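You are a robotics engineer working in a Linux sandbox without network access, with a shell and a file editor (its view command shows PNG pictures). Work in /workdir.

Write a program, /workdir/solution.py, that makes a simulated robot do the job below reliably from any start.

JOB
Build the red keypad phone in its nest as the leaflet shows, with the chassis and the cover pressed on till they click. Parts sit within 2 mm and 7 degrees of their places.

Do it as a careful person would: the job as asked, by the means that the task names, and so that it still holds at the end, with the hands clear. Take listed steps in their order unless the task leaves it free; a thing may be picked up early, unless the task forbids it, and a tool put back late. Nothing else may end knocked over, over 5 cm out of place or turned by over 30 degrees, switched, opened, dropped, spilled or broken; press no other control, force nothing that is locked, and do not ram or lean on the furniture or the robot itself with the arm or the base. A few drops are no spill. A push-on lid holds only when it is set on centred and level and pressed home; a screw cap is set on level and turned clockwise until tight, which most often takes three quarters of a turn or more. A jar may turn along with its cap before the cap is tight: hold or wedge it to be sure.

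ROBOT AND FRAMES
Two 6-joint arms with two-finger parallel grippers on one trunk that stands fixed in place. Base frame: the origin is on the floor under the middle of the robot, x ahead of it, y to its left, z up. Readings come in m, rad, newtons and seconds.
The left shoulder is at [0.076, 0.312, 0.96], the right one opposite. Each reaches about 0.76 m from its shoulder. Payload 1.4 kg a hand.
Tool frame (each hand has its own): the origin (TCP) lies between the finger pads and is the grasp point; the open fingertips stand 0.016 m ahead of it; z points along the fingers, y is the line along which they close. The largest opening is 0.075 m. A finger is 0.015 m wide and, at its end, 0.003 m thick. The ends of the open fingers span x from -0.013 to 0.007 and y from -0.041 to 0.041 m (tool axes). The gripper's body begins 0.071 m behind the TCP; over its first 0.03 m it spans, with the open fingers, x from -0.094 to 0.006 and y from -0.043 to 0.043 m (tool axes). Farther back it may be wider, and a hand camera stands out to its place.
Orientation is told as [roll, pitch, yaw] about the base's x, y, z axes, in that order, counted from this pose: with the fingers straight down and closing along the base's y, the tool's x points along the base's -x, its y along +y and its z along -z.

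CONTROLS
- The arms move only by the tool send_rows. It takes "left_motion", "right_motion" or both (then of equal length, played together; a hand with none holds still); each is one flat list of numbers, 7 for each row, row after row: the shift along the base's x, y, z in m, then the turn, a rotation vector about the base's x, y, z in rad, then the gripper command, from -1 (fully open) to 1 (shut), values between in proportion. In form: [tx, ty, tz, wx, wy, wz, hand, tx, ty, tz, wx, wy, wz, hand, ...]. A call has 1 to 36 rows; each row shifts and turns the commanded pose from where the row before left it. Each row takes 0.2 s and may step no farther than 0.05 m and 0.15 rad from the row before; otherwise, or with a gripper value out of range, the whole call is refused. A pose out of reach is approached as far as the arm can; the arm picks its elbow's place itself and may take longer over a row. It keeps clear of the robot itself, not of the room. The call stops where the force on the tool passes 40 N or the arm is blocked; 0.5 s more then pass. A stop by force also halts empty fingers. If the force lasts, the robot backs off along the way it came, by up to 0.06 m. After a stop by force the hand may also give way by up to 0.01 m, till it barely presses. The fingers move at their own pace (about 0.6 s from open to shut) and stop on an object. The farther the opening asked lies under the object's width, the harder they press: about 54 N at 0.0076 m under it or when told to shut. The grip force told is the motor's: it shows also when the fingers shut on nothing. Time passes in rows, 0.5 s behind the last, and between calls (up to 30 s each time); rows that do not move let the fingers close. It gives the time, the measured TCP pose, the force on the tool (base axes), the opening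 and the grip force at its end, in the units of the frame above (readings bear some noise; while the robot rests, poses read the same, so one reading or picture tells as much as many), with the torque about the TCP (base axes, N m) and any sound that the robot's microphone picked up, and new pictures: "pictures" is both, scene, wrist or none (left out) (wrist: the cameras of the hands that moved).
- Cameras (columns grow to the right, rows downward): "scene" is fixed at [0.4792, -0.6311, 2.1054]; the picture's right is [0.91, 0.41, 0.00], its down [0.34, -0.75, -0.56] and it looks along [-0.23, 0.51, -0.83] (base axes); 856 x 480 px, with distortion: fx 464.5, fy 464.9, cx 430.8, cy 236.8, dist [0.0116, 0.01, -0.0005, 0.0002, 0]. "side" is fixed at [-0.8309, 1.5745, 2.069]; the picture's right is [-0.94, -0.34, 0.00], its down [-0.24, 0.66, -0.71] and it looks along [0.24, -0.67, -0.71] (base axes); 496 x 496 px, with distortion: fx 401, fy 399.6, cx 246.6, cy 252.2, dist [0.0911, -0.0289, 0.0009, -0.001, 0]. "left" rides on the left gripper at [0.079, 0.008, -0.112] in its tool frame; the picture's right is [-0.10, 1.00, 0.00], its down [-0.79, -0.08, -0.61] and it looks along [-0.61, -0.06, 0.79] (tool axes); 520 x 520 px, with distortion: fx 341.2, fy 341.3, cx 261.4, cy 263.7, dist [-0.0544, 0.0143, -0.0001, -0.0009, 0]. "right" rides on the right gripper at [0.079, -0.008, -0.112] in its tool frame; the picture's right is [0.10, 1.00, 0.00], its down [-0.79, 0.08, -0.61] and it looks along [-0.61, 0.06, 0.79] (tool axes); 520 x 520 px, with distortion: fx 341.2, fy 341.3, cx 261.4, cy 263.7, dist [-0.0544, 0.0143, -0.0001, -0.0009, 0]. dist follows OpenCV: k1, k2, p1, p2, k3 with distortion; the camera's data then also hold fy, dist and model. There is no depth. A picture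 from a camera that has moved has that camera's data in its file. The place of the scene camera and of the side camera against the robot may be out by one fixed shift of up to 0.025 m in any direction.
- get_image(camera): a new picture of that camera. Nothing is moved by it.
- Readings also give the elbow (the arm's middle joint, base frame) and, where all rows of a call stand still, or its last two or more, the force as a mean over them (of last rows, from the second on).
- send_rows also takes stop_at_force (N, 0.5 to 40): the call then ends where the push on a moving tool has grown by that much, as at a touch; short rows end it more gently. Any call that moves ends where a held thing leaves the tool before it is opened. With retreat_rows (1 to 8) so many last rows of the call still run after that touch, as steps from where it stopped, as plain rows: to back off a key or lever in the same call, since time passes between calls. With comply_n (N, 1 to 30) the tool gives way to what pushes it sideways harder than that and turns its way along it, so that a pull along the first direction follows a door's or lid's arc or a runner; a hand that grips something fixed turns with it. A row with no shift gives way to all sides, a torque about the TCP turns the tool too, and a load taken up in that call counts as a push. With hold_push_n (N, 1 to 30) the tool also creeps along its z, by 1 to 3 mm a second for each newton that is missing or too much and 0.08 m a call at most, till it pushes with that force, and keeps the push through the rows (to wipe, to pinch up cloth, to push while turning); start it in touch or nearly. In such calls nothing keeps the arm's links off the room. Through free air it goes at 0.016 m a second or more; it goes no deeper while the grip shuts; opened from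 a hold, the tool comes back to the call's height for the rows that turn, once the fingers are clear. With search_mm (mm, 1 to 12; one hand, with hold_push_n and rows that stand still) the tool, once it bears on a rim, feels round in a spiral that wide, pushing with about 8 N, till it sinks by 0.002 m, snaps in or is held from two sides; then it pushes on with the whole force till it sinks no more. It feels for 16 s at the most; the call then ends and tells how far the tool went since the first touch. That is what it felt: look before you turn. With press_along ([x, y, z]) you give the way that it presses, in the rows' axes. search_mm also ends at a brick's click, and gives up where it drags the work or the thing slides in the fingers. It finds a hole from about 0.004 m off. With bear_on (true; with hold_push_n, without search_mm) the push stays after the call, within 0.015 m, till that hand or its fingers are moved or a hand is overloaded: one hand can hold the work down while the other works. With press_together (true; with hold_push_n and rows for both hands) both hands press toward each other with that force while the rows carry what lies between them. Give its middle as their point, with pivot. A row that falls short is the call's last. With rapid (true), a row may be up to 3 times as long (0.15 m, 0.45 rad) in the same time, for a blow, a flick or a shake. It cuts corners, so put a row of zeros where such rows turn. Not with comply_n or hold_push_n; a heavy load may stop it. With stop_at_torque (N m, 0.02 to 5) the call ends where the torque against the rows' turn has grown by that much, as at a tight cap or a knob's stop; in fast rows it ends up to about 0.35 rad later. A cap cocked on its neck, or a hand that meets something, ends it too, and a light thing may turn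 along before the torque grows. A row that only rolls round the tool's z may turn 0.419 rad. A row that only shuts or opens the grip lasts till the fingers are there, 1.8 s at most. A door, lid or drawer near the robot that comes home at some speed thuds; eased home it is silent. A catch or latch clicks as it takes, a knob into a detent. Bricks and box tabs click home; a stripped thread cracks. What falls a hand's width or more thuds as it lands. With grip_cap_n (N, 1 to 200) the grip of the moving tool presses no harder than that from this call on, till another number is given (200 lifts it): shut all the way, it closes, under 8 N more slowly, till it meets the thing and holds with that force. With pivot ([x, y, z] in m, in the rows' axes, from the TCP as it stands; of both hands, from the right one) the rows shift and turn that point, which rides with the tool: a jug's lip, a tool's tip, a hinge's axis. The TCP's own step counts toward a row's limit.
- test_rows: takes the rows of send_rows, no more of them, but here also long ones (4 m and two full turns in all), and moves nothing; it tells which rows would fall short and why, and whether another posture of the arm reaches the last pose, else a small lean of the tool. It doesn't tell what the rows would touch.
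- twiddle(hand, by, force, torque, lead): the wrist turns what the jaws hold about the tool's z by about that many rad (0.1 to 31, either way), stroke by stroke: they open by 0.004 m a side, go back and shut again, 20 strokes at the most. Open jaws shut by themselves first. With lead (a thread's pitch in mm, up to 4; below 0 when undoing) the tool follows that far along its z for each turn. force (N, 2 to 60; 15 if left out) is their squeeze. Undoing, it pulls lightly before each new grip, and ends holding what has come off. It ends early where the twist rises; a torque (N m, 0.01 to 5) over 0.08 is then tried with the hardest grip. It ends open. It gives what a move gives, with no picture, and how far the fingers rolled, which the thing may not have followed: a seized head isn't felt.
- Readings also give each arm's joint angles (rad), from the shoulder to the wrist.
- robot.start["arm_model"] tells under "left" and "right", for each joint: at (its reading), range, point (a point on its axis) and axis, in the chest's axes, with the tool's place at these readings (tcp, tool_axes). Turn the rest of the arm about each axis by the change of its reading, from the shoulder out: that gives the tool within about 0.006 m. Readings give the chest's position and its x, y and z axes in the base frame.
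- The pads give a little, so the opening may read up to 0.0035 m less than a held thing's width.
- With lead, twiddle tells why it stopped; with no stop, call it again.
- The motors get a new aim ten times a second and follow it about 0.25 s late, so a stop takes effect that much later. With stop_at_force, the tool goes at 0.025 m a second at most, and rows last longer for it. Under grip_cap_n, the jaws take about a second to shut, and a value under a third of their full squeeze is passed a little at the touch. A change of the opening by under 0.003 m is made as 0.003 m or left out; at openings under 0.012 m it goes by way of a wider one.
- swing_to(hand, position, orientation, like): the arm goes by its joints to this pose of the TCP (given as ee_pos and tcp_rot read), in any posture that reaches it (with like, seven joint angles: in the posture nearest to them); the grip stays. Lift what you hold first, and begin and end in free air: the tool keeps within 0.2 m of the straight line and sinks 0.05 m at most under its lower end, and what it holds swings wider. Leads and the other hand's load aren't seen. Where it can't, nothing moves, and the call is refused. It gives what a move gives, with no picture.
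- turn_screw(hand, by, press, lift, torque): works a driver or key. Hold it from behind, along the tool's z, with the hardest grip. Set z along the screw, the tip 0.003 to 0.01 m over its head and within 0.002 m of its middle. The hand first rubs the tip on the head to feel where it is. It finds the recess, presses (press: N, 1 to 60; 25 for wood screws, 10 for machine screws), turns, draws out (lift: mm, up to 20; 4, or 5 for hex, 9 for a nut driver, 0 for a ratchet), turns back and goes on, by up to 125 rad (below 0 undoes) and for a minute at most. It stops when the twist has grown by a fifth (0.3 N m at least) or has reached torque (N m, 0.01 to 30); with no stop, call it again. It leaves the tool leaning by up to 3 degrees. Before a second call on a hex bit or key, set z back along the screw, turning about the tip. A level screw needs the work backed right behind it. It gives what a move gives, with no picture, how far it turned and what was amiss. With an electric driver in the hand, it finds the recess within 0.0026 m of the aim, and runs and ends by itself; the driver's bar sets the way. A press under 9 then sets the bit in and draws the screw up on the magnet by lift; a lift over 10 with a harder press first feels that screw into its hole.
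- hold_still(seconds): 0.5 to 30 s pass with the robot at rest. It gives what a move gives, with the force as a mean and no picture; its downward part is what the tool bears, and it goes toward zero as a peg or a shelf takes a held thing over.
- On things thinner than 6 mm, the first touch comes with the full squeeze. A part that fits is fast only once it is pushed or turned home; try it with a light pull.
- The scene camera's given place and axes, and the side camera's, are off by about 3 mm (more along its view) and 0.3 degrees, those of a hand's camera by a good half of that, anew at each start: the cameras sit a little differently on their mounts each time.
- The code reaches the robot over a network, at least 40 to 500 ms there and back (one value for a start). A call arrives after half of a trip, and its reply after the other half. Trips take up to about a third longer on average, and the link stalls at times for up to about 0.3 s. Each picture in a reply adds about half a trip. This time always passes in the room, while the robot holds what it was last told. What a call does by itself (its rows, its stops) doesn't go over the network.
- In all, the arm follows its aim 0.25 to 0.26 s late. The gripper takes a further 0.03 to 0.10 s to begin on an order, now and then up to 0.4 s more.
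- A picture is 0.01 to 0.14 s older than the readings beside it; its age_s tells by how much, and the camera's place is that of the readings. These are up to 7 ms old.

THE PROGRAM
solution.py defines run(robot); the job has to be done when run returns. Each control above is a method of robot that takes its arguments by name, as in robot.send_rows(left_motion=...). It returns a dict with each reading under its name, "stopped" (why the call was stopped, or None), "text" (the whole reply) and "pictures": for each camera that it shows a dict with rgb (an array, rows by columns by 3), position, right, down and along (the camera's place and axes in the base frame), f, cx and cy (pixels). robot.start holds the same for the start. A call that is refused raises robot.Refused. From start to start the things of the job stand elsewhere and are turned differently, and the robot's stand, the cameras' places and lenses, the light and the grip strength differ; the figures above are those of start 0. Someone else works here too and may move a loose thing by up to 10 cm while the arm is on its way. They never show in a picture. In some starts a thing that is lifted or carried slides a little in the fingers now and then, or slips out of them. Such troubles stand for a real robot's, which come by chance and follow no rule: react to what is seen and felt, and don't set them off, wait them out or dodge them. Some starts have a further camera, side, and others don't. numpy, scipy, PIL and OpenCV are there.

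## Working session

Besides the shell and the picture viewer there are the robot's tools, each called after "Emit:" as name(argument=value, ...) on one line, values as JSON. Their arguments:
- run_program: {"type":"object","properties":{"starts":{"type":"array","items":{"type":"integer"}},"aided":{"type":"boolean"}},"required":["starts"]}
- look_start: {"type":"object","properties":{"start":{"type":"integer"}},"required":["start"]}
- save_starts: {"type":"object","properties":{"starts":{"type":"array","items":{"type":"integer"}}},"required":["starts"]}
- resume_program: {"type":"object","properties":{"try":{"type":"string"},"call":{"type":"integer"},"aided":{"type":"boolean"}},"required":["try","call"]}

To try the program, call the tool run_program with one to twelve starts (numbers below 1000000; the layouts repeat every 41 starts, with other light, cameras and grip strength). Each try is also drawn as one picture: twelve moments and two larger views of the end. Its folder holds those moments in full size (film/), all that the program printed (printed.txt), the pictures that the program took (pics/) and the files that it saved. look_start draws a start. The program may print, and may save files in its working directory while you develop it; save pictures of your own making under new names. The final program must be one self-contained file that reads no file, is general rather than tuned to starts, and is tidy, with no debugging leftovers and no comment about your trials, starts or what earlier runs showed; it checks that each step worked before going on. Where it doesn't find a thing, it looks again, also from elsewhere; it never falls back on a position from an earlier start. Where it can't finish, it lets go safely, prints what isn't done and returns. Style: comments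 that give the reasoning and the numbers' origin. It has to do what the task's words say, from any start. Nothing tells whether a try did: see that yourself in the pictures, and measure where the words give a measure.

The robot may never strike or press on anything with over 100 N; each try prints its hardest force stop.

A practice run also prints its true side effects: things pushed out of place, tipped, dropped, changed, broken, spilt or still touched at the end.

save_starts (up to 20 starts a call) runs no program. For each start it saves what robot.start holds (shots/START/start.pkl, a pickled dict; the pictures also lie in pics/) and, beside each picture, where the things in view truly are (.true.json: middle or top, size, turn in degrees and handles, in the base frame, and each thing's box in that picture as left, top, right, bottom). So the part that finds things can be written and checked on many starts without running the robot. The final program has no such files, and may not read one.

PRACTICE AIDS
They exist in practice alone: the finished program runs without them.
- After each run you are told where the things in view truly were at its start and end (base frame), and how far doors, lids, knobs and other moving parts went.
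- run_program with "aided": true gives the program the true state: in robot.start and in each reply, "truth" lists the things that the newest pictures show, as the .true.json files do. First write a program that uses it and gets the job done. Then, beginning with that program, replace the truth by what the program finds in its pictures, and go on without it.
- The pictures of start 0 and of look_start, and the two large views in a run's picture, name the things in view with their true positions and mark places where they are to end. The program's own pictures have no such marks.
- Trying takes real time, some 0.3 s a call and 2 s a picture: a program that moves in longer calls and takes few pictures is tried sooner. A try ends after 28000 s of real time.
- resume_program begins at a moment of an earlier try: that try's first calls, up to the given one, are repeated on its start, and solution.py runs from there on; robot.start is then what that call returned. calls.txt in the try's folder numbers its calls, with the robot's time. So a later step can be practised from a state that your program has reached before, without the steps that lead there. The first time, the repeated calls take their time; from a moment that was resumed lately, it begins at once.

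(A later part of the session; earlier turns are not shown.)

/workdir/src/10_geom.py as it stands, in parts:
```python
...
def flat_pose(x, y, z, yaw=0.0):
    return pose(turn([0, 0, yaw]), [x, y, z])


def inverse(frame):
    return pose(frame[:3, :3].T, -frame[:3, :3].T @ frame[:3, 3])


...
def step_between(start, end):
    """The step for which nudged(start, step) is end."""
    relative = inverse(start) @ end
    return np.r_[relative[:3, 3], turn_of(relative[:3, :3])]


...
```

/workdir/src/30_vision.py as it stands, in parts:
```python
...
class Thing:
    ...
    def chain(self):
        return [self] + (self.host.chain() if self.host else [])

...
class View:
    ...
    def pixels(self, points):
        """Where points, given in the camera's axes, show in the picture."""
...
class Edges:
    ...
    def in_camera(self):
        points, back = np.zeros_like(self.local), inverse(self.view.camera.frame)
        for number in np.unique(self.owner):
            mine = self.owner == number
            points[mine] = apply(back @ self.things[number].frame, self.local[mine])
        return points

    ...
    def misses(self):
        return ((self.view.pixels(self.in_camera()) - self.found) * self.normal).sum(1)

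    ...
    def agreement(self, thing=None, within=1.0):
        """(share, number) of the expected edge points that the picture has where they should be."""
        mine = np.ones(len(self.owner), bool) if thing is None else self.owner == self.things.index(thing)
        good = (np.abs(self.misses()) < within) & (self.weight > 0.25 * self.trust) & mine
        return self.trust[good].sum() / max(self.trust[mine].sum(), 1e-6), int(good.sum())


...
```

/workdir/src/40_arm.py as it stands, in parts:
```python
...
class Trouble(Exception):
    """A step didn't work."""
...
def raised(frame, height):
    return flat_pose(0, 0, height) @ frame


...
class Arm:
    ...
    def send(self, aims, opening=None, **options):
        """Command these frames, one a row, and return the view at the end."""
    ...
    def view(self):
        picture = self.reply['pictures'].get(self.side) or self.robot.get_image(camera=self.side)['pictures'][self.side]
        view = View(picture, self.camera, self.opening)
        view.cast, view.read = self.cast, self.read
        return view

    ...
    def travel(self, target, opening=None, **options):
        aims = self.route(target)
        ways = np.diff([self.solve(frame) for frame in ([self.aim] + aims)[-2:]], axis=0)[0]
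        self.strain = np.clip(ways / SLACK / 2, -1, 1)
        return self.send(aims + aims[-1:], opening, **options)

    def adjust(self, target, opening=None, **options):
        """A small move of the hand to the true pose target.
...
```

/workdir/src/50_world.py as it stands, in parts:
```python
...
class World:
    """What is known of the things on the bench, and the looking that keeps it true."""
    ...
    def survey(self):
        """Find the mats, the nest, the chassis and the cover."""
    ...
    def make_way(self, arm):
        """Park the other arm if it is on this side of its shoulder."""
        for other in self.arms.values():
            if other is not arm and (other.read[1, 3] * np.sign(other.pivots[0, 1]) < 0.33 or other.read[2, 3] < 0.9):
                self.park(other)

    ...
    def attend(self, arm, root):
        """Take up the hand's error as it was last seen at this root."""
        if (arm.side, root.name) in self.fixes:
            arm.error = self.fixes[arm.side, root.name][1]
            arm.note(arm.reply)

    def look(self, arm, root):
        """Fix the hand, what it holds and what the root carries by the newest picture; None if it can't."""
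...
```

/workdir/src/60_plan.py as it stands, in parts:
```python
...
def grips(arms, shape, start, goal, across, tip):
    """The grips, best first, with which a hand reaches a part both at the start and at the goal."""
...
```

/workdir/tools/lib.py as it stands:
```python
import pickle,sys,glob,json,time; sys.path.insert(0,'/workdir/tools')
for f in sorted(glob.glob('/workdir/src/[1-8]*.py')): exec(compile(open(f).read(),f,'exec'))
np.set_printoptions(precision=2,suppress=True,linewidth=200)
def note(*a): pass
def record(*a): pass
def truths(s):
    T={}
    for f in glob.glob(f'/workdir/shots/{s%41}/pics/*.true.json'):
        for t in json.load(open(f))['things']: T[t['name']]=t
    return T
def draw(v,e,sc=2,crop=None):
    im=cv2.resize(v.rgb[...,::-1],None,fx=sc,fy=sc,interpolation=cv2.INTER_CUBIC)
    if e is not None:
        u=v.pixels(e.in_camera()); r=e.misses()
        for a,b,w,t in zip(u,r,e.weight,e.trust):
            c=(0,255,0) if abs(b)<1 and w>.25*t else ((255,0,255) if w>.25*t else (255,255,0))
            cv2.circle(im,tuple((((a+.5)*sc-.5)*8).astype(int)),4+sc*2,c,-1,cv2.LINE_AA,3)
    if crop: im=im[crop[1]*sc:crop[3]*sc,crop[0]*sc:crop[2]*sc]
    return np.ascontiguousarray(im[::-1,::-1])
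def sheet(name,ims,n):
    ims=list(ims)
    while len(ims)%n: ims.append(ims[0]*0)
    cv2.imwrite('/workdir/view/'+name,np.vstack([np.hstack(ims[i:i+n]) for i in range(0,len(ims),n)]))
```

View /workdir/runs/011_start4/pics/000_scene.png

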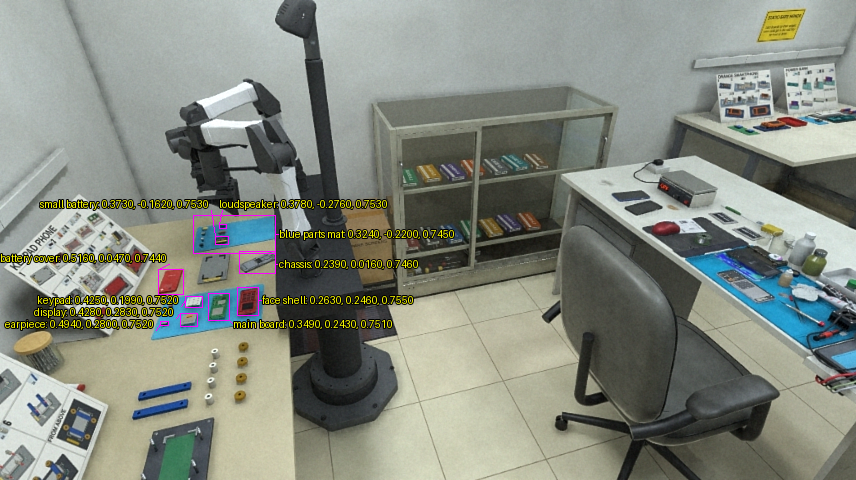

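View /workdir/view/leaf.png

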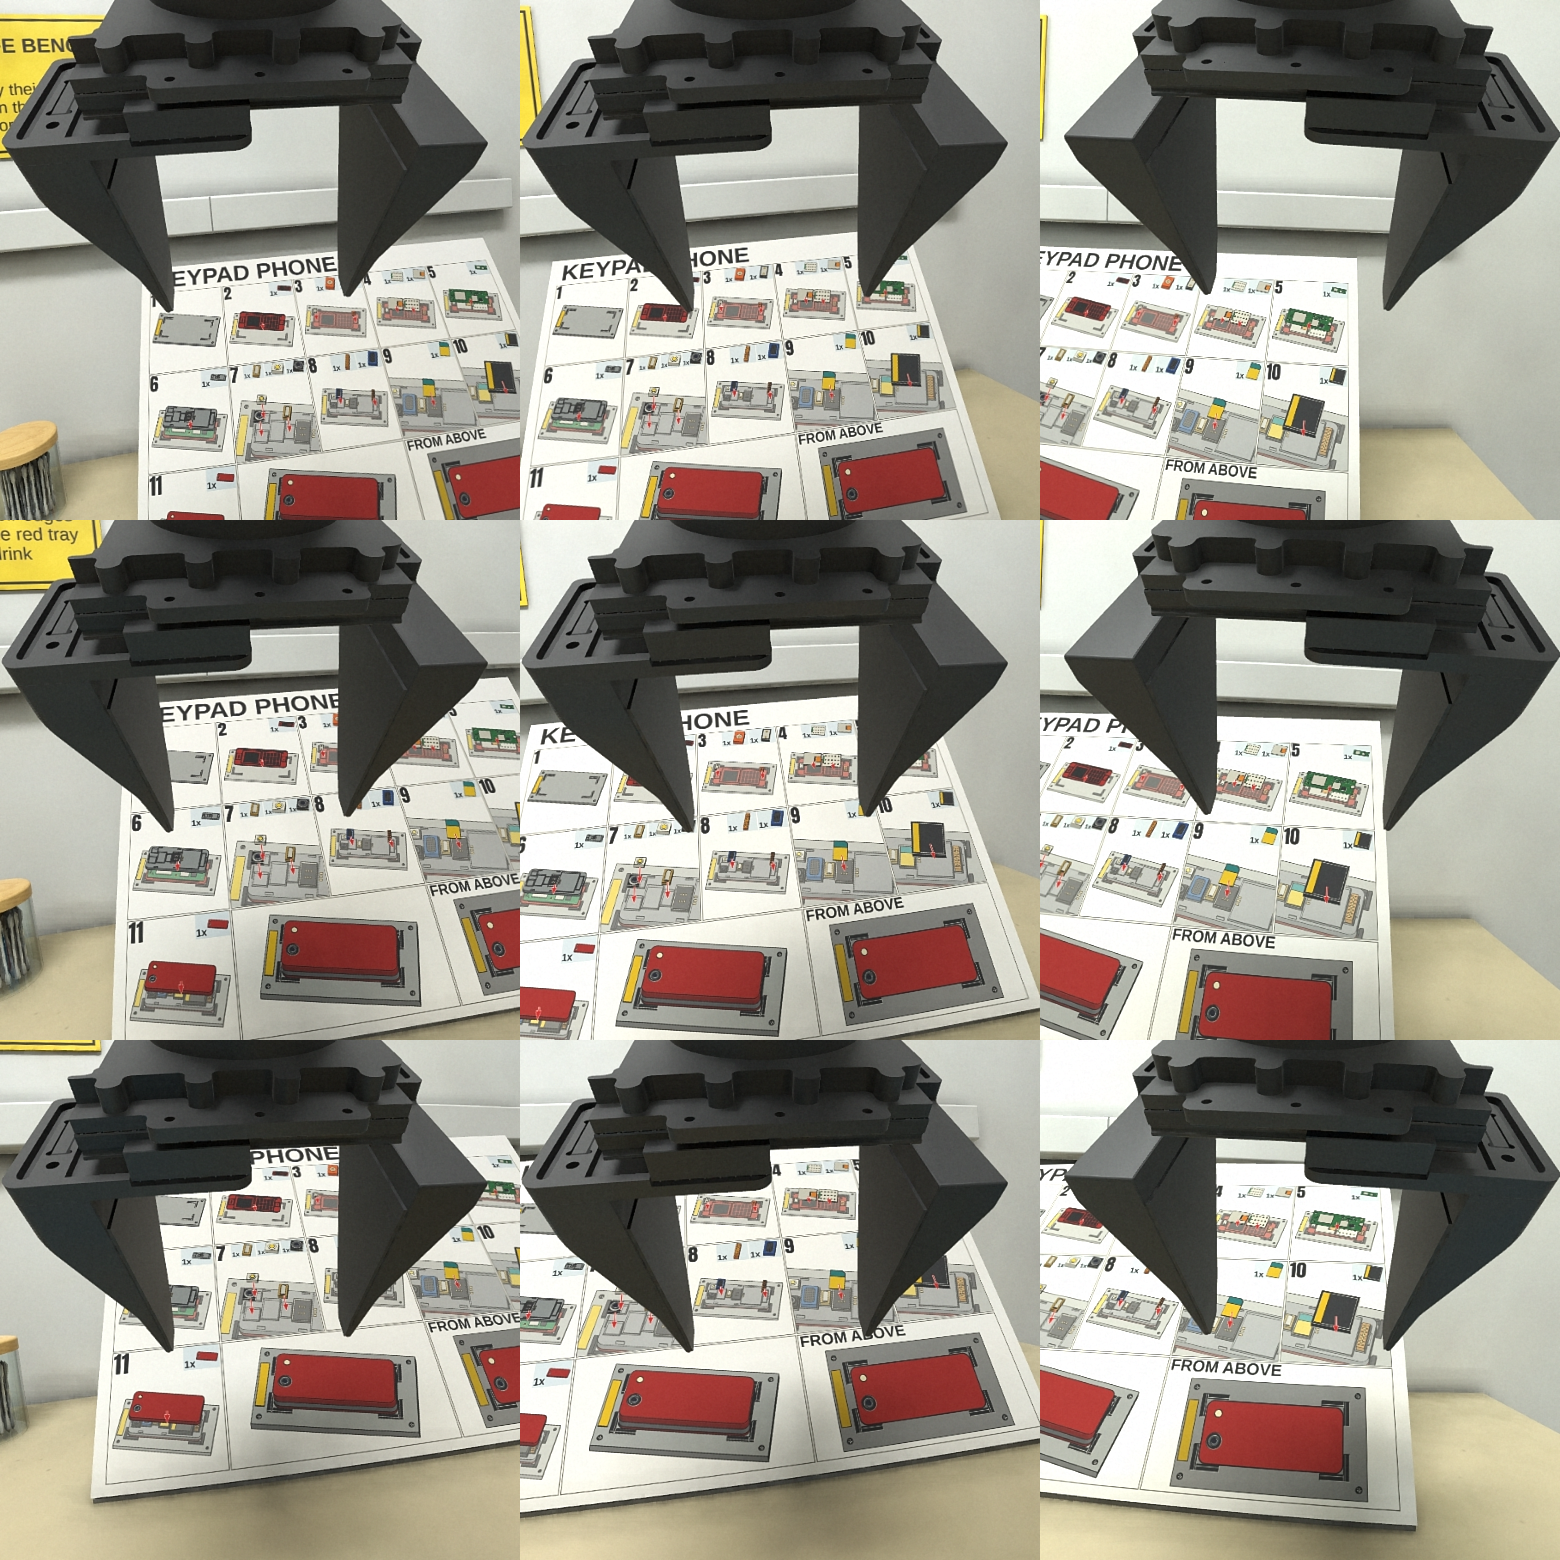

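View /workdir/view/parts.png

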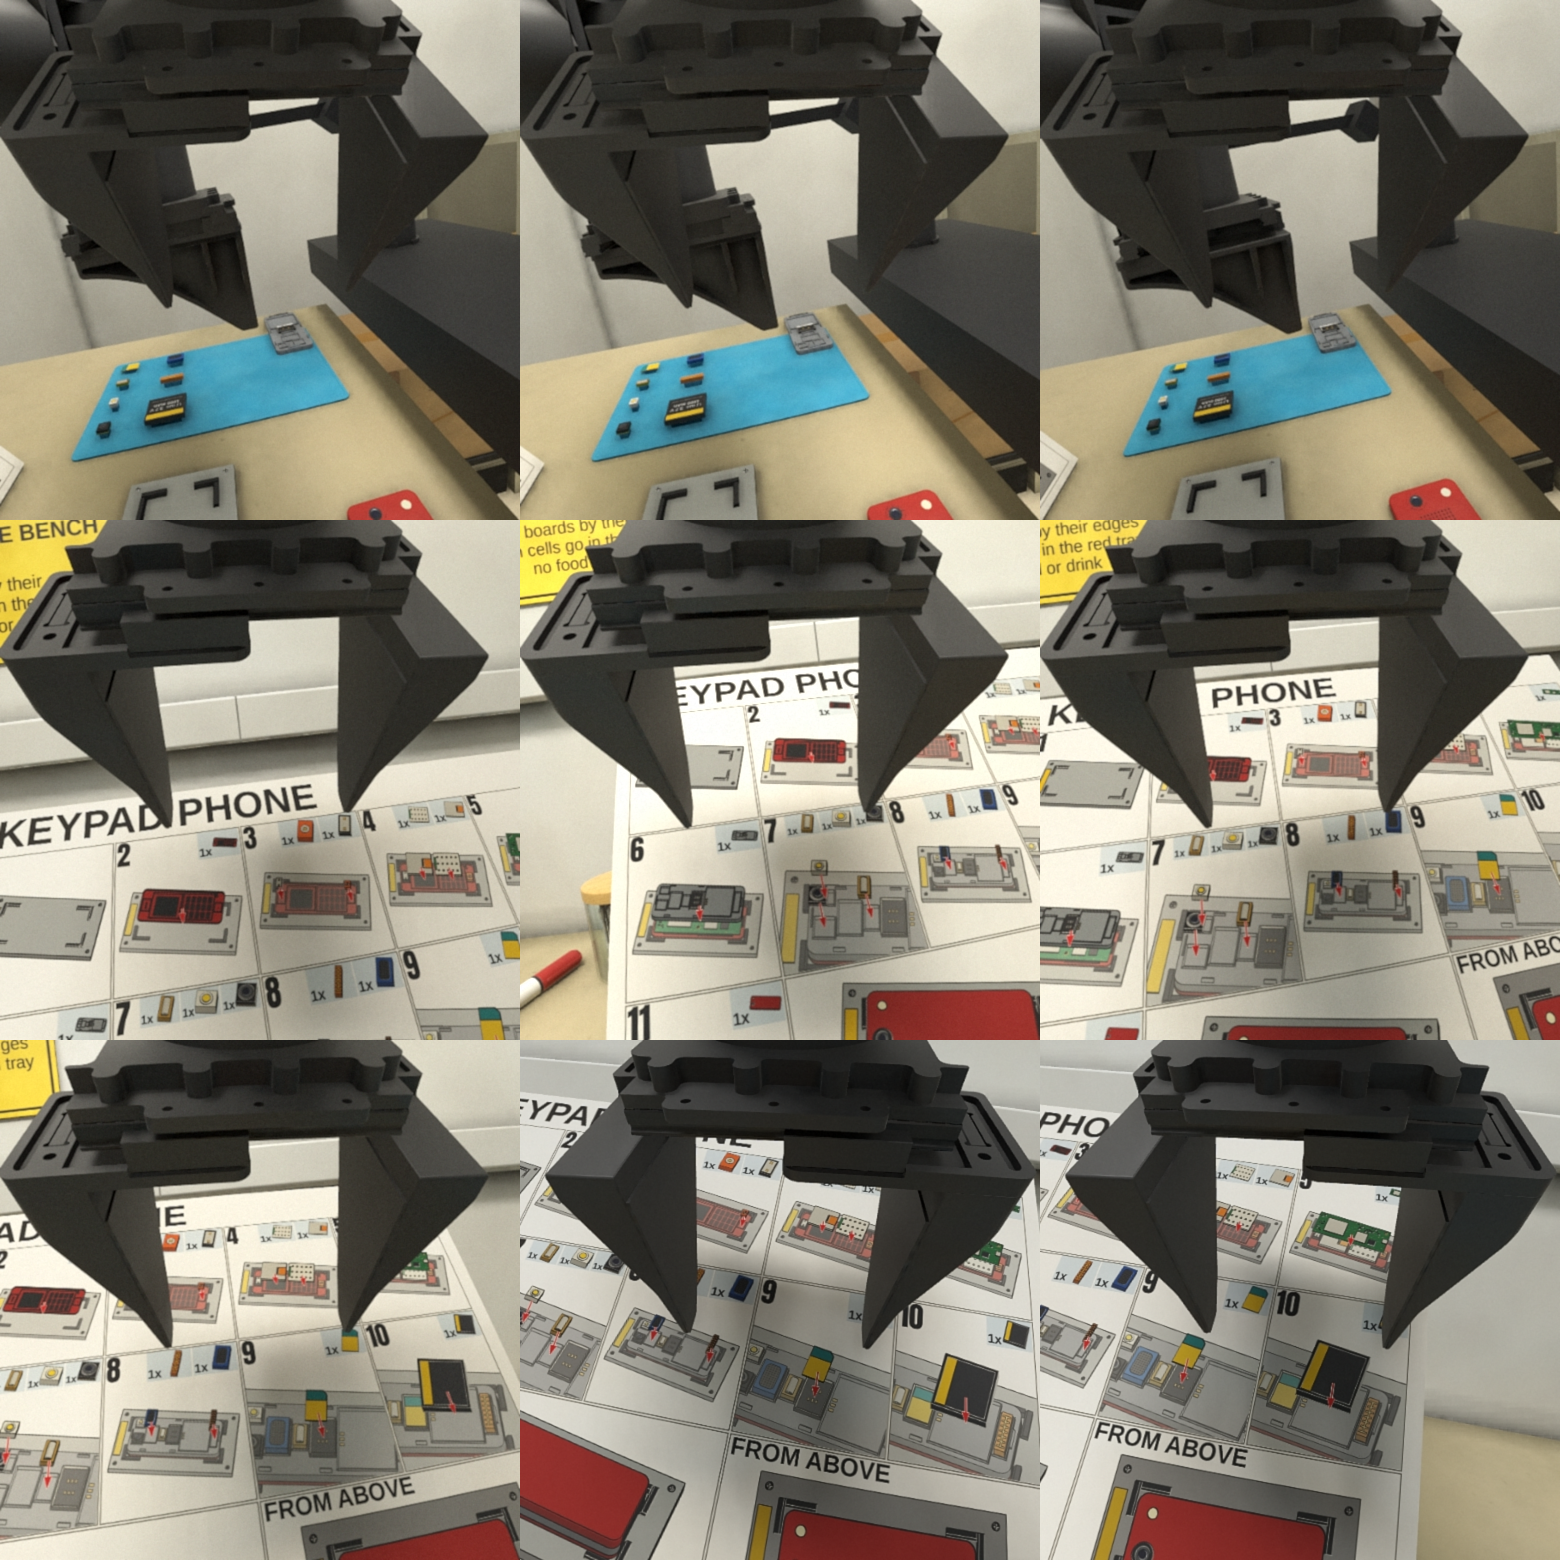

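```bash
cd /workdir && cat > src/70_job.py <<'EOF'


class Job:
    """Picking, placing and pressing, each checked by the hand's camera."""

    def __init__(self, robot):
        self.robot, self.world = robot, World(robot)

    def seat_of(self, step):
        return self.world[step.host].frame @ flat_pose(*np.array(step.seat) * MM)

    def miss_of(self, step):
        """The part's place against its seat: shifts in mm and turns in degrees."""
        return step_between(self.seat_of(step), self.world[step.part].frame) / np.repeat([MM, DEG], 3)

    def see(self, arm, root):
        edges = self.world.look(arm, root)
        if edges is None:
            raise Trouble(f'the {root.name} is not where it was')
        return edges

    def pick(self, step, grip):
        world, arm, part = self.world, grip.arm, self.world[step.part]
        root = part.chain()[-1]
        world.make_way(arm)
        world.attend(arm, root)
        arm.travel(raised(part.frame @ grip.hold, 0.03), min(grip.width + 0.012, FULL_OPENING))
        self.see(arm, root)
        height = part.shape.high[0, 2] + 0.002
        for _ in range(8):
            arm.adjust(raised(part.frame @ grip.hold, height))
            self.see(arm, root)
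            miss = step_between(part.frame @ grip.hold, arm.hand.place)
            shift = (part.frame @ grip.hold)[:3, :3] @ miss[:3]
            note('pick', part.name, height / MM, 'miss', miss[:2] / MM, shift[2] / MM, miss[3:] / DEG)
            if height == 0 and abs(shift[2]) < 0.6 * MM and np.abs(miss[:2]).max() < 1.2 * MM:
                break
            if abs(miss[1]) < 3 * MM:
                height = 0
        arm.send([arm.aim] * 6, 0, grip_cap_n=step.squeeze)
        note('shut', arm.opening / MM, arm.reply[arm.side + '_grip_force'])
        part.put(part.place, (1.5, 1.5, 0.1, 1, 1, 3), part.host)
        self.see(arm, root)
        across_x = abs(grip.hold[0, 1]) > 0.5
        part.put(inverse(arm.hand.place) @ part.frame,
                 (0.3, 1, 0.3, 3, 1, 1) if across_x else (1, 0.3, 0.3, 1, 3, 1), arm.hand)
        note('in hand', step_between(inverse(grip.hold), part.place) / np.repeat([MM, DEG], 3))

    def place(self, step, arm):
        world, part, nest = self.world, self.world[step.part], self.world['nest']

        def goal(height):
            return raised(self.seat_of(step), height * MM) @ inverse(part.place)

        def tell(word):
            note(word, part.name, 'miss', self.miss_of(step), 'slid', step_between(part.expected, part.place) / np.repeat([MM, DEG], 3),
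                 'F', np.array(arm.reply[arm.side + '_force']))

        world.attend(arm, nest)
        arm.travel(goal(25))
        self.see(arm, nest)
        tell('over')
        for _ in range(6):
            arm.adjust(goal(step.guide + 2))
            self.see(arm, nest)
            tell('hover')
            if np.abs(self.miss_of(step)[:2]).max() < 0.6:
                break
        for _ in range(5):
            arm.adjust(goal(-1))
            self.see(arm, nest)
            tell('down')
            if self.miss_of(step)[2] < 0.6:
                break
        arm.send([arm.aim] * 3, arm.opening + 0.006)
        host = world[step.host]
        part.put(inverse(host.frame) @ part.frame, (1, 1, 1, 3, 3, 3), host)
        self.see(arm, nest)
        tell('open')
        arm.adjust(raised(arm.hand.place, 0.02))
        self.see(arm, nest)
        tell('left')
        part.put(part.place, (0.2, 0.2, 0.2, 0.3, 0.3, 0.3), host)

    def assemble(self, step):
        part = self.world[step.part]
        choices = grips(self.world.arms.values(), part.shape, part.frame, self.seat_of(step), step.across, step.tip * MM)
        if not choices:
            raise Trouble(f'no hand reaches the {part.name}')
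        self.pick(step, choices[0])
        self.place(step, choices[0].arm)
EOF
mkdir -p dev && cat > dev/hooks.py <<'EOF'

# ---- dev hooks
import pickle, os, time, json, traceback
np.set_printoptions(precision=1, suppress=True, linewidth=220, floatmode='fixed')
DEV = dict(calls=0, looks=0, clock=0.0)
def note(*a):
    if a[0] == 'spot' and not CONFIG.get('spots'): return
    print(f"[{DEV['calls']}|{DEV['looks']}|{DEV['clock']:.0f}]", *[f'{x:.2f}' if isinstance(x, (float, np.floating)) else x for x in a], flush=True)
class Spy:
    def __init__(s, robot): s.r = robot; s.start = robot.start; s.Refused = robot.Refused
    def __getattr__(s, name):
        f = getattr(s.r, name)
        def call(**kw):
            o = f(**kw); DEV['calls'] += 1; DEV['clock'] = o.get('clock', 0)
            if o.get('truth'): DEV['truth'] = {t['name']: t for t in o['truth']}
            extra = [l for l in o['text'].split('\n') if not l.startswith(('left_', 'right_', 'clock', 'chest', 'pictures', 'truth'))]
            if extra: note('   reply:', ' / '.join(extra)[:300])
            with open('replies.pkl', 'ab') as fh: pickle.dump((DEV['calls'], name, kw, {k: v for k, v in o.items() if k != 'pictures'}), fh)
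            return o
        return call
def state_of(world):
    name = lambda t: t.name if t else None
    things = list(world.things.values()) + [t for a in world.arms.values() for t in (a.hand, a.camera)]
    return dict(things={t.name: {**{k: v for k, v in vars(t).items() if k not in ('shape', 'host')}, 'host': name(t.host)} for t in things},
                known=[t.name for t in world.known], world={k: v for k, v in vars(world).items() if k not in ('arms', 'things', 'known')},
                arms={s: {k: v for k, v in vars(a).items() if k not in ('robot', 'hand', 'camera')} for s, a in world.arms.items()})
def load_state(world, st):
    things = {t.name: t for t in list(world.things.values()) + [t for a in world.arms.values() for t in (a.hand, a.camera)]}
    for n, d in st['things'].items(): vars(things[n]).update({**d, 'host': things.get(d['host'])})
    world.known = [things[n] for n in st['known']]; vars(world).update(st['world'])
    for s, d in st['arms'].items(): vars(world.arms[s]).update(d)
def record(world, arm, root, view, edges):
    DEV['looks'] += 1
    os.makedirs('looks', exist_ok=True)
    st = state_of(world)
    for a in st['arms'].values(): a['reply'] = {k: v for k, v in a['reply'].items() if k != 'pictures'}
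    e = None if edges is None else dict(u=view.pixels(edges.in_camera()), r=edges.misses(), w=edges.weight, t=edges.trust, owner=[edges.things[i].name for i in edges.owner])
    pic = dict(rgb=cv2.imencode('.png', view.rgb)[1], f=view.focal[0], fy=view.focal[1], cx=view.centre[0], cy=view.centre[1], dist=view.dist)
    pickle.dump(dict(state=st, side=arm.side, root=root.name, pic=pic, opening=view.opening, read=view.read, edges=e, truth=DEV.get('truth'), calls=DEV['calls']), open(f"looks/{DEV['looks']:03d}.pkl", 'wb'))
    if edges is None or edges.agreement()[0] < 0.6: note('   weak look', root.name, edges and edges.agreement())
def checkpoint(world, index):
    pickle.dump(dict(state=state_of(world), dev=DEV, index=index), open(f'check{index}.pkl', 'wb'))
    note('=== step', index, STEPS[index].part if index < len(STEPS) else 'end')
def begin(robot):
    spy = Spy(robot)
    if CONFIG.get('resume'):
        folder, index = CONFIG['resume']
        spy.start = pickle.load(open(f'/workdir/runs/{folder}/start.pkl', 'rb'))
        ck = pickle.load(open(f'/workdir/runs/{folder}/check{index}.pkl', 'rb')); DEV.update(ck['dev'])
        job = Job(spy); load_state(job.world, ck['state'])
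    else:
        job, index = Job(spy), None
    pickle.dump(spy.start, open('start.pkl', 'wb'))
    return job, index
EOF
cat > dev/run1.py <<'EOF'
def run(robot):
    job, index = begin(robot)
    try:
        if index is None:
            job.world.survey(); index = 0
        for i in range(index, CONFIG.get('until', len(STEPS))):
            checkpoint(job.world, i)
            job.assemble(STEPS[i])
        checkpoint(job.world, i + 1)
    except Exception: traceback.print_exc()
EOF
cat > build.sh <<'EOF'
#!/bin/bash
# usage: build.sh "<python dict args>" [runner]
cd /workdir
{ cat src/[1-8]*.py; echo; echo "CONFIG = dict($1)"; cat dev/hooks.py; cat dev/${2:-run1}.py; } > solution.py
python -c "import ast;ast.parse(open('solution.py').read())"
EOF
chmod +x build.sh && ./build.sh "until=3,spots=1"
```

```text
(no output)
```

Emit:
run_program(starts=[4], aided=true)

```text
start 4: the program ran to its end; ended at 177 s after 61 calls; force stops 0; side effects: none; picture: runs/012_start4/film.png
truly, at the start (base frame, m): face shell middle [0.263, 0.246, 0.755], turned -92.0 degrees; earpiece middle [0.494, 0.28, 0.752], turned -92.0 degrees; display middle [0.428, 0.283, 0.752], turned -92.0 degrees; keypad middle [0.425, 0.199, 0.752], turned -92.0 degrees; microphone middle [0.491, 0.196, 0.752], turned -92.0 degrees; main board middle [0.349, 0.243, 0.751], turned -92.0 degrees; camera middle [0.441, -0.149, 0.753], turned -88.0 degrees; torch lamp middle [0.443, -0.193, 0.753], turned -88.0 degrees; loudspeaker middle [0.378, -0.276, 0.753], turned -88.0 degrees; vibration motor middle [0.445, -0.237, 0.753], turned -88.0 degrees; small battery middle [0.373, -0.162, 0.753], turned -88.0 degrees; aerial middle [0.376, -0.224, 0.753], turned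 -88.0 degrees; test card middle [0.446, -0.281, 0.75], turned -88.0 degrees; chassis middle [0.239, 0.016, 0.746], turned 28.0 degrees; battery cover middle [0.516, 0.047, 0.744], turned -91.0 degrees; blue parts mat middle [0.324, -0.22, 0.745], turned -88.0 degrees
truly, at the end (base frame, m): face shell middle [0.384, 0.01, 0.753], turned -90.0 degrees; earpiece middle [0.385, 0.064, 0.752], turned -90.0 degrees; display middle [0.428, 0.283, 0.752], turned -92.0 degrees; keypad middle [0.425, 0.199, 0.752], turned -92.0 degrees; microphone middle [0.384, -0.043, 0.752], turned -90.0 degrees; main board middle [0.349, 0.243, 0.751], turned -92.0 degrees; camera middle [0.441, -0.149, 0.753], turned -88.0 degrees; torch lamp middle [0.443, -0.193, 0.753], turned -88.0 degrees; loudspeaker middle [0.378, -0.276, 0.753], turned -88.0 degrees; vibration motor middle [0.445, -0.237, 0.753], turned -88.0 degrees; small battery middle [0.373, -0.162, 0.753], turned -88.0 degrees; aerial middle [0.376, -0.224, 0.753], turned -88.0 degrees; test card middle [0.446, -0.281, 0.75], turned -88.0 degrees; chassis middle [0.239, 0.016, 0.746], turned 28.0 degrees; battery cover middle [0.516, 0.047, 0.744], turned -91.0 degrees; blue parts mat middle [0.371, 0.242, 0.745], turned -92.0 degrees
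    reply: left joints allow a turn about the tool's z of: [0.524, -3.665]
[49|46|152] pick earpiece 0.00 miss [-0.4 -1.7] -1.88 [ 0.3 -0.1  0.1]
[50|46|153]    reply: left joints allow a turn about the tool's z of: [0.524, -3.665]
[50|47|153] pick earpiece 0.00 miss [ 0.2 -1.9] -1.32 [ 0.3  0.1 -0.2]
[51|47|154]    reply: left joints allow a turn about the tool's z of: [0.524, -3.665]
[51|48|154] pick earpiece 0.00 miss [0.1 1.2] 1.33 [-0.2 -0.1 -0.1]
[52|48|158]    reply: left joints allow a turn about the tool's z of: [0.524, -3.665]
[52|48|158] shut 17.50 12.60
[52|49|158] in hand [ 0.9 -1.7 -1.5 -0.4  0.1  0.9]
[53|49|162]    reply: left joints allow a turn about the tool's z of: [1.047, -2.967]
[53|50|162] over earpiece miss [ 2.3  2.7 31.9  0.5 -0.3 -0.4] slid [-0.0  0.0 -0.0 -0.1  0.1  0.1] F [0.0 0.1 0.4]
[54|50|165]    reply: left joints allow a turn about the tool's z of: [1.047, -2.967]
[54|51|165] hover earpiece miss [-0.6 -1.5  2.5 -0.2 -0.2  0.8] slid [ 0.0  0.0  0.0 -0.0  0.0  0.1] F [-0.1  0.7  0.6]
[55|51|166]    reply: left joints allow a turn about the tool's z of: [1.047, -2.967]
[55|52|166] hover earpiece miss [ 0.1  1.2  4.2  0.2 -0.1  0.1] slid [-0.1  0.0 -0.0 -0.0  0.2  0.1] F [-1.6  1.3  0.7]
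[56|52|168]    reply: left joints allow a turn about the tool's z of: [1.047, -2.967]
[56|53|168] hover earpiece miss [-0.1  0.8  3.7 -0.0  0.1 -0.1] slid [ 0.0  0.0  0.0 -0.0  0.1  0.1] F [-0.5  0.5  0.7]
[57|53|169]    reply: left joints allow a turn about the tool's z of: [1.047, -2.967]
[57|54|169] hover earpiece miss [-0.3  0.4  3.6 -0.2  0.1 -0.0] slid [ 0.0  0.0  0.0 -0.0  0.0  0.1] F [-0.8 -0.2  0.0]
[58|54|171]    reply: left joints allow a turn about the tool's z of: [1.047, -2.967]
[58|55|171] down earpiece miss [-0.6 -0.7  0.7  0.1  0.1  0.1] slid [-0.3  0.0 -0.0 -0.0  0.2  0.1] F [-0.2  0.5  1.4]
[59|55|173]    reply: left joints allow a turn about the tool's z of: [1.047, -2.967]
[59|56|173] down earpiece miss [-0.3 -0.9 -0.2 -0.3  0.1  0.1] slid [-0.2  0.0 -0.0 -0.0  0.3  0.1] F [ 3.0 -3.3  1.8]
[60|56|174]    reply: left joints allow a turn about the tool's z of: [1.047, -2.967]
[60|57|174] open earpiece miss [-0.3  0.2 -0.7 -0.7  0.1  0.1] slid [-0.0  0.7 -0.2 -0.4 -0.1 -0.0] F [ 0.9 -0.2  1.6]
[61|57|177]    reply: left joints allow a turn about the tool's z of: [1.047, -2.967]
[61|58|177] left earpiece miss [-0.5  0.0 -0.7 -0.6 -0.3  0.1] slid [-0.2  0.5 -0.2 -0.4 -0.4  0.0] F [ 0.5 -0.4 -1.5]
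[61|58|177] === step 3 keypad
```

```bash
cd /workdir && sed -i "s/'pictures', 'truth'))\]/'pictures', 'truth')) and 'joints allow' not in l]/" dev/hooks.py && grep -v "joints allow" runs/012_start4/printed.txt | cut -c1-170 | head -90; head -5 runs/012_start4/calls.txt
cat > tools/looks.py <<'EOF'
import lib; from lib import *
# usage: looks.py run n1 n2 ... [-c halfsize] [-s scale] [-r] raw
a=sys.argv[1:]; run=glob.glob(f'/workdir/runs/{a[0]}*')[0]; half=130; sc=2; raw='-r' in a; cols=3
if '-c' in a: i=a.index('-c'); half=int(a[i+1]); del a[i:i+2]
if '-s' in a: i=a.index('-s'); sc=int(a[i+1]); del a[i:i+2]
if '-n' in a: i=a.index('-n'); cols=int(a[i+1]); del a[i:i+2]
ims=[]
for n in [x for x in a[1:] if x!='-r']:
    L=pickle.load(open(f'{run}/looks/{int(n):03d}.pkl','rb')); rgb=cv2.imdecode(L['pic']['rgb'],1)
    im=cv2.resize(rgb[...,::-1],None,fx=sc,fy=sc,interpolation=cv2.INTER_CUBIC).copy(); e=L['edges']
    if e and not raw:
        for p,b,w,t in zip(e['u'],e['r'],e['w'],e['t']):
            c=(0,255,0) if abs(b)<1 and w>.25*t else ((255,0,255) if w>.25*t else (255,255,0))
            cv2.circle(im,tuple((((p+.5)*sc-.5)*8).astype(int)),4+sc*2,c,-1,cv2.LINE_AA,3)
    if half<260:
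        cx,cy=260,max(half,235); im=im[(cy-half)*sc:(cy+half)*sc,(cx-half)*sc:(cx+half)*sc]
    im=np.ascontiguousarray(im[::-1,::-1]); cv2.putText(im,n,(5,20),0,.7,(0,255,255),2); ims.append(im)
sheet('p.png',ims,min(cols,len(ims)))
EOF
python tools/looks.py 012 9 13 20 30 38 55 -c 130
```

```text
[4|0|11] spot left mat left [0.4 0.2 0.7] -90.75 0.97 587
[4|0|11] spot left mat left [0.4 0.2 0.7] -90.69 0.99 460
[8|3|26] spot right mat right [ 0.3 -0.2  0.7] -86.73 0.99 296
[8|3|26] spot right mat right [ 0.3 -0.2  0.7] -86.97 0.98 273
[8|6|26] spot nest right [0.4 0.0 0.7] -90.35 0.98 102
[8|6|26] spot nest right [0.4 0.0 0.7] 89.69 0.74 73
[8|6|26] spot nest left [0.4 0.0 0.7] -89.97 1.00 78
[8|6|26] spot nest left [0.4 0.0 0.7] 90.08 0.75 66
[8|6|26] spot nest right [0.4 0.0 0.7] -89.79 1.00 84
[8|6|26] spot nest right [0.4 0.0 0.7] 90.26 1.00 67
[8|6|26] spot nest left [0.4 0.0 0.7] -89.97 0.93 65
[8|6|26] spot nest left [0.4 0.0 0.7] 90.08 0.76 61
[8|6|26] spot nest right [0.4 0.1 0.7] -90.48 0.15 10
[8|6|26] spot nest right [0.4 0.1 0.7] 89.29 0.05 4
[8|6|26] spot nest left [0.4 0.0 0.7] -90.43 0.90 108
[8|6|26] spot nest left [0.4 0.0 0.7] 89.98 0.75 58
[8|6|26] spot chassis left [0.2 0.0 0.7] 28.41 0.75 95
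[8|6|26] spot chassis left [0.2 0.0 0.7] -151.56 0.68 87
[8|6|26] spot chassis right [0.2 0.0 0.7] 28.30 0.74 70
[8|6|26] spot chassis right [0.2 0.0 0.7] -151.85 0.70 69
[8|6|26] spot chassis left [0.1 0.1 0.7] 89.73 0.22 21
[8|6|26] spot chassis left [0.1 0.1 0.7] -90.27 0.23 21
[8|6|26] spot chassis right [ 0.1 -0.1  0.7] 90.70 0.26 23
[8|6|26] spot chassis right [ 0.1 -0.1  0.7] -89.40 0.26 25
[8|6|26] spot chassis right [ 0.1 -0.1  0.7] 92.73 0.30 24
[8|6|26] spot chassis right [ 0.1 -0.1  0.7] -87.31 0.29 26
[8|6|26] spot chassis left [0.1 0.0 0.7] 89.22 0.16 17
[8|6|26] spot chassis left [0.1 0.0 0.7] -90.78 0.18 17
[8|6|26] spot battery cover left [0.5 0.1 0.7] -91.39 0.99 122
[8|6|26] spot battery cover left [0.5 0.1 0.7] 88.62 0.85 109
[8|6|26] spot battery cover right [0.5 0.0 0.7] -91.77 1.00 67
[8|6|26] spot battery cover right [0.5 0.0 0.7] 88.28 0.83 57
[8|6|26] spot battery cover left [0.5 0.1 0.7] -91.20 1.00 82
[8|6|26] spot battery cover left [0.5 0.1 0.7] 88.75 0.85 73
[8|6|26] spot battery cover left [0.7 0.1 0.7] 68.12 0.65 52
[8|6|26] spot battery cover left [0.7 0.1 0.7] -111.21 0.72 47
[8|6|26] spot battery cover left [0.5 0.0 0.7] 88.54 0.73 70
[8|6|26] spot battery cover left [0.5 0.0 0.7] -91.46 0.61 70
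[8|6|26] spot battery cover left [ 0.7 -0.1  0.7] 94.13 0.32 21
[8|6|26] spot battery cover left [ 0.7 -0.1  0.7] -84.94 0.33 21
[8|6|26] === step 0 face shell
[11|8|64] pick face shell 6.50 miss [-0.6 -1.3] 7.73 [0.1 0.1 0.3]
[12|9|66] pick face shell 0.00 miss [-0.2 -0.2] 0.96 [-0.0 -0.0  0.1]
[13|10|67] pick face shell 0.00 miss [ 0.1 -0.4] -0.34 [0.1 0.1 0.0]
[14|10|70] shut 53.60 18.30
[14|11|70] in hand [ 0.6 -0.1  0.5  0.0 -0.1  0.0]
[15|12|76] over face shell miss [ 1.2 -2.6 23.0 -0.3  0.5 -0.2] slid [ 0.1  0.0 -0.1  0.1 -0.1  0.0] F [ 0.0  0.9 -0.1]
[16|13|78] hover face shell miss [ 1.6  0.7  7.1  0.3 -0.0 -0.2] slid [ 0.0  0.0 -0.0  0.0 -0.0  0.0] F [-0.4 -0.2  0.4]
[17|14|80] hover face shell miss [0.6 0.3 5.7 0.1 0.1 0.0] slid [ 0.0  0.0 -0.0  0.0 -0.0 -0.0] F [-1.4  0.6  0.4]
[18|15|81] down face shell miss [ 0.0 -0.0  0.8  0.1  0.2 -0.1] slid [ 0.0 -0.0 -0.0 -0.0 -0.0 -0.0] F [-0.3 -0.4  2.0]
[19|16|83] down face shell miss [ 0.0 -0.0  0.8 -0.0  0.3 -0.1] slid [ 0.0 -0.0 -0.0 -0.0 -0.0 -0.0] F [ 0.1 -0.5  2.6]
[20|17|84] down face shell miss [ 0.0  0.0  0.8  0.1 -0.1 -0.1] slid [ 0.0 -0.0 -0.0 -0.0 -0.1  0.0] F [ 1.4 -1.8  2.5]
[21|18|86] down face shell miss [-0.1 -0.0  0.7 -0.1 -0.0  0.1] slid [ 0.0 -0.0 -0.0  0.0 -0.1  0.0] F [-0.8 -0.1  2.1]
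[22|19|87] down face shell miss [-0.1 -0.0  0.7 -0.1 -0.1  0.1] slid [ 0.0 -0.0 -0.0  0.0 -0.1  0.0] F [ 0.1 -1.5  4.6]
[23|20|89] open face shell miss [-0.1  2.0 -0.1 -0.2  0.1  0.1] slid [-0.5 -0.7 -1.0 -0.7  0.3 -0.2] F [ 0.7 -1.9  3.5]
[24|21|92] left face shell miss [-0.0  0.4 -0.1  0.0 -0.0  0.1] slid [-0.5 -2.4 -1.1 -0.5  0.2 -0.1] F [ 1.3 -0.1 -1.3]
[24|21|92] === step 1 microphone
[26|23|100] pick microphone 7.00 miss [-0.6  1.3] 4.83 [-0.3  0.2 -0.4]
[27|24|102] pick microphone 0.00 miss [1.3 0.9] -0.19 [-0.0  0.1 -0.2]
[28|25|104] pick microphone 0.00 miss [-0.3  0.4] -1.34 [ 0.0 -0.2 -0.1]
[29|26|105] pick microphone 0.00 miss [ 1.2 -0.8] 0.02 [0.2 0.2 0.1]
[30|26|108] shut 7.90 24.80
[30|27|108] in hand [-0.8  0.8 -1.5  0.2  0.2  0.4]
[31|28|112] over microphone miss [-0.3 -2.0 28.2  0.3 -0.6 -0.4] slid [ 0.0 -0.1 -0.0  0.2  0.0 -0.0] F [ 0.6 -0.3  0.3]
[32|29|115] hover microphone miss [ 2.4  2.9  5.8  0.5 -0.0  0.2] slid [ 0.0 -0.0 -0.0  0.2  0.0 -0.0] F [-0.4 -0.1  0.4]
[33|30|117] hover microphone miss [-1.2 -1.0  1.0 -0.2  0.3  0.1] slid [ 0.0 -0.0  0.0  0.1  0.0 -0.0] F [ 1.4 -1.4 -0.5]
[34|31|118] hover microphone miss [-1.4 -1.0  3.6 -0.2  0.4 -0.2] slid [ 0.0 -0.1 -0.0  0.1  0.0 -0.0] F [-0.9  0.8 -0.4]
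[35|32|120] hover microphone miss [ 0.4  0.6  4.3  0.3 -0.1  0.2] slid [ 0.0 -0.0 -0.0  0.2  0.0  0.0] F [ 2.2 -1.0  0.3]
[36|33|122] down microphone miss [ 1.2  1.2  1.4  0.3 -0.2  0.1] slid [ 0.0  0.0  0.0  0.2  0.0 -0.0] F [ 5.0 -4.2  0.5]
[37|34|124] down microphone miss [ 1.2  1.3  1.3  0.2 -0.4  0.1] slid [ 0.0  0.0  0.0  0.2  0.0 -0.0] F [ 2.4 -3.6  2.2]
[38|35|125] down microphone miss [ 1.1  1.2  1.4  0.1 -0.3  0.1] slid [ 0.0  0.0  0.0  0.2  0.0 -0.0] F [ 0.8 -1.2  1.9]
[39|36|127] down microphone miss [ 1.1  1.2  1.4  0.2 -0.3  0.0] slid [ 0.0  0.0  0.0  0.2  0.0 -0.0] F [-1.3  2.1  2.8]
[40|37|128] down microphone miss [ 1.1  1.2  1.3  0.2 -0.3  0.0] slid [ 0.0  0.0  0.0  0.2  0.0 -0.0] F [1.0 0.6 4.3]
[41|38|130] open microphone miss [0.8 0.2 0.6 0.3 0.2 0.5] slid [ 0.7 -0.1 -0.0  0.3  0.3  0.4] F [ 0.5 -0.1  1.9]
[42|39|133] left microphone miss [-0.2 -0.2  0.2  0.1 -0.5  0.3] slid [-0.3 -0.5 -0.4  0.1 -0.3  0.2] F [-0.9 -0.4 -0.6]
[42|39|133] === step 2 earpiece
[44|41|144] pick earpiece 6.50 miss [ 1.4 -2.7] 5.63 [ 0.1 -0.1  0.1]
[45|42|146] pick earpiece 0.00 miss [0.5 2.1] -0.70 [ 0.2 -0.1  0.2]
[46|43|147] pick earpiece 0.00 miss [-0.3 -1.6] -2.48 [ 0.2  0.1 -0.1]
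[47|44|149] pick earpiece 0.00 miss [-0.7  0.5] 3.26 [-0.3  0.1 -0.2]
[48|45|150] pick earpiece 0.00 miss [-1.1  1.3] 0.63 [-0.0 -0.1  0.3]
[49|46|152] pick earpiece 0.00 miss [-0.4 -1.7] -1.88 [ 0.3 -0.1  0.1]
[50|47|153] pick earpiece 0.00 miss [ 0.2 -1.9] -1.32 [ 0.3  0.1 -0.2]
[51|48|154] pick earpiece 0.00 miss [0.1 1.2] 1.33 [-0.2 -0.1 -0.1]
[52|48|158] shut 17.50 12.60
[52|49|158] in hand [ 0.9 -1.7 -1.5 -0.4  0.1  0.9]
[53|50|162] over earpiece miss [ 2.3  2.7 31.9  0.5 -0.3 -0.4] slid [-0.0  0.0 -0.0 -0.1  0.1  0.1] F [0.0 0.1 0.4]
[54|51|165] hover earpiece miss [-0.6 -1.5  2.5 -0.2 -0.2  0.8] slid [ 0.0  0.0  0.0 -0.0  0.0  0.1] F [-0.1  0.7  0.6]
[55|52|166] hover earpiece miss [ 0.1  1.2  4.2  0.2 -0.1  0.1] slid [-0.1  0.0 -0.0 -0.0  0.2  0.1] F [-1.6  1.3  0.7]
[56|53|168] hover earpiece miss [-0.1  0.8  3.7 -0.0  0.1 -0.1] slid [ 0.0  0.0  0.0 -0.0  0.1  0.1] F [-0.5  0.5  0.7]
1 4.3 s send_rows
2 6.8 s send_rows
3 8.8 s send_rows
4 10.9 s send_rows
5 18.6 s send_rows
```

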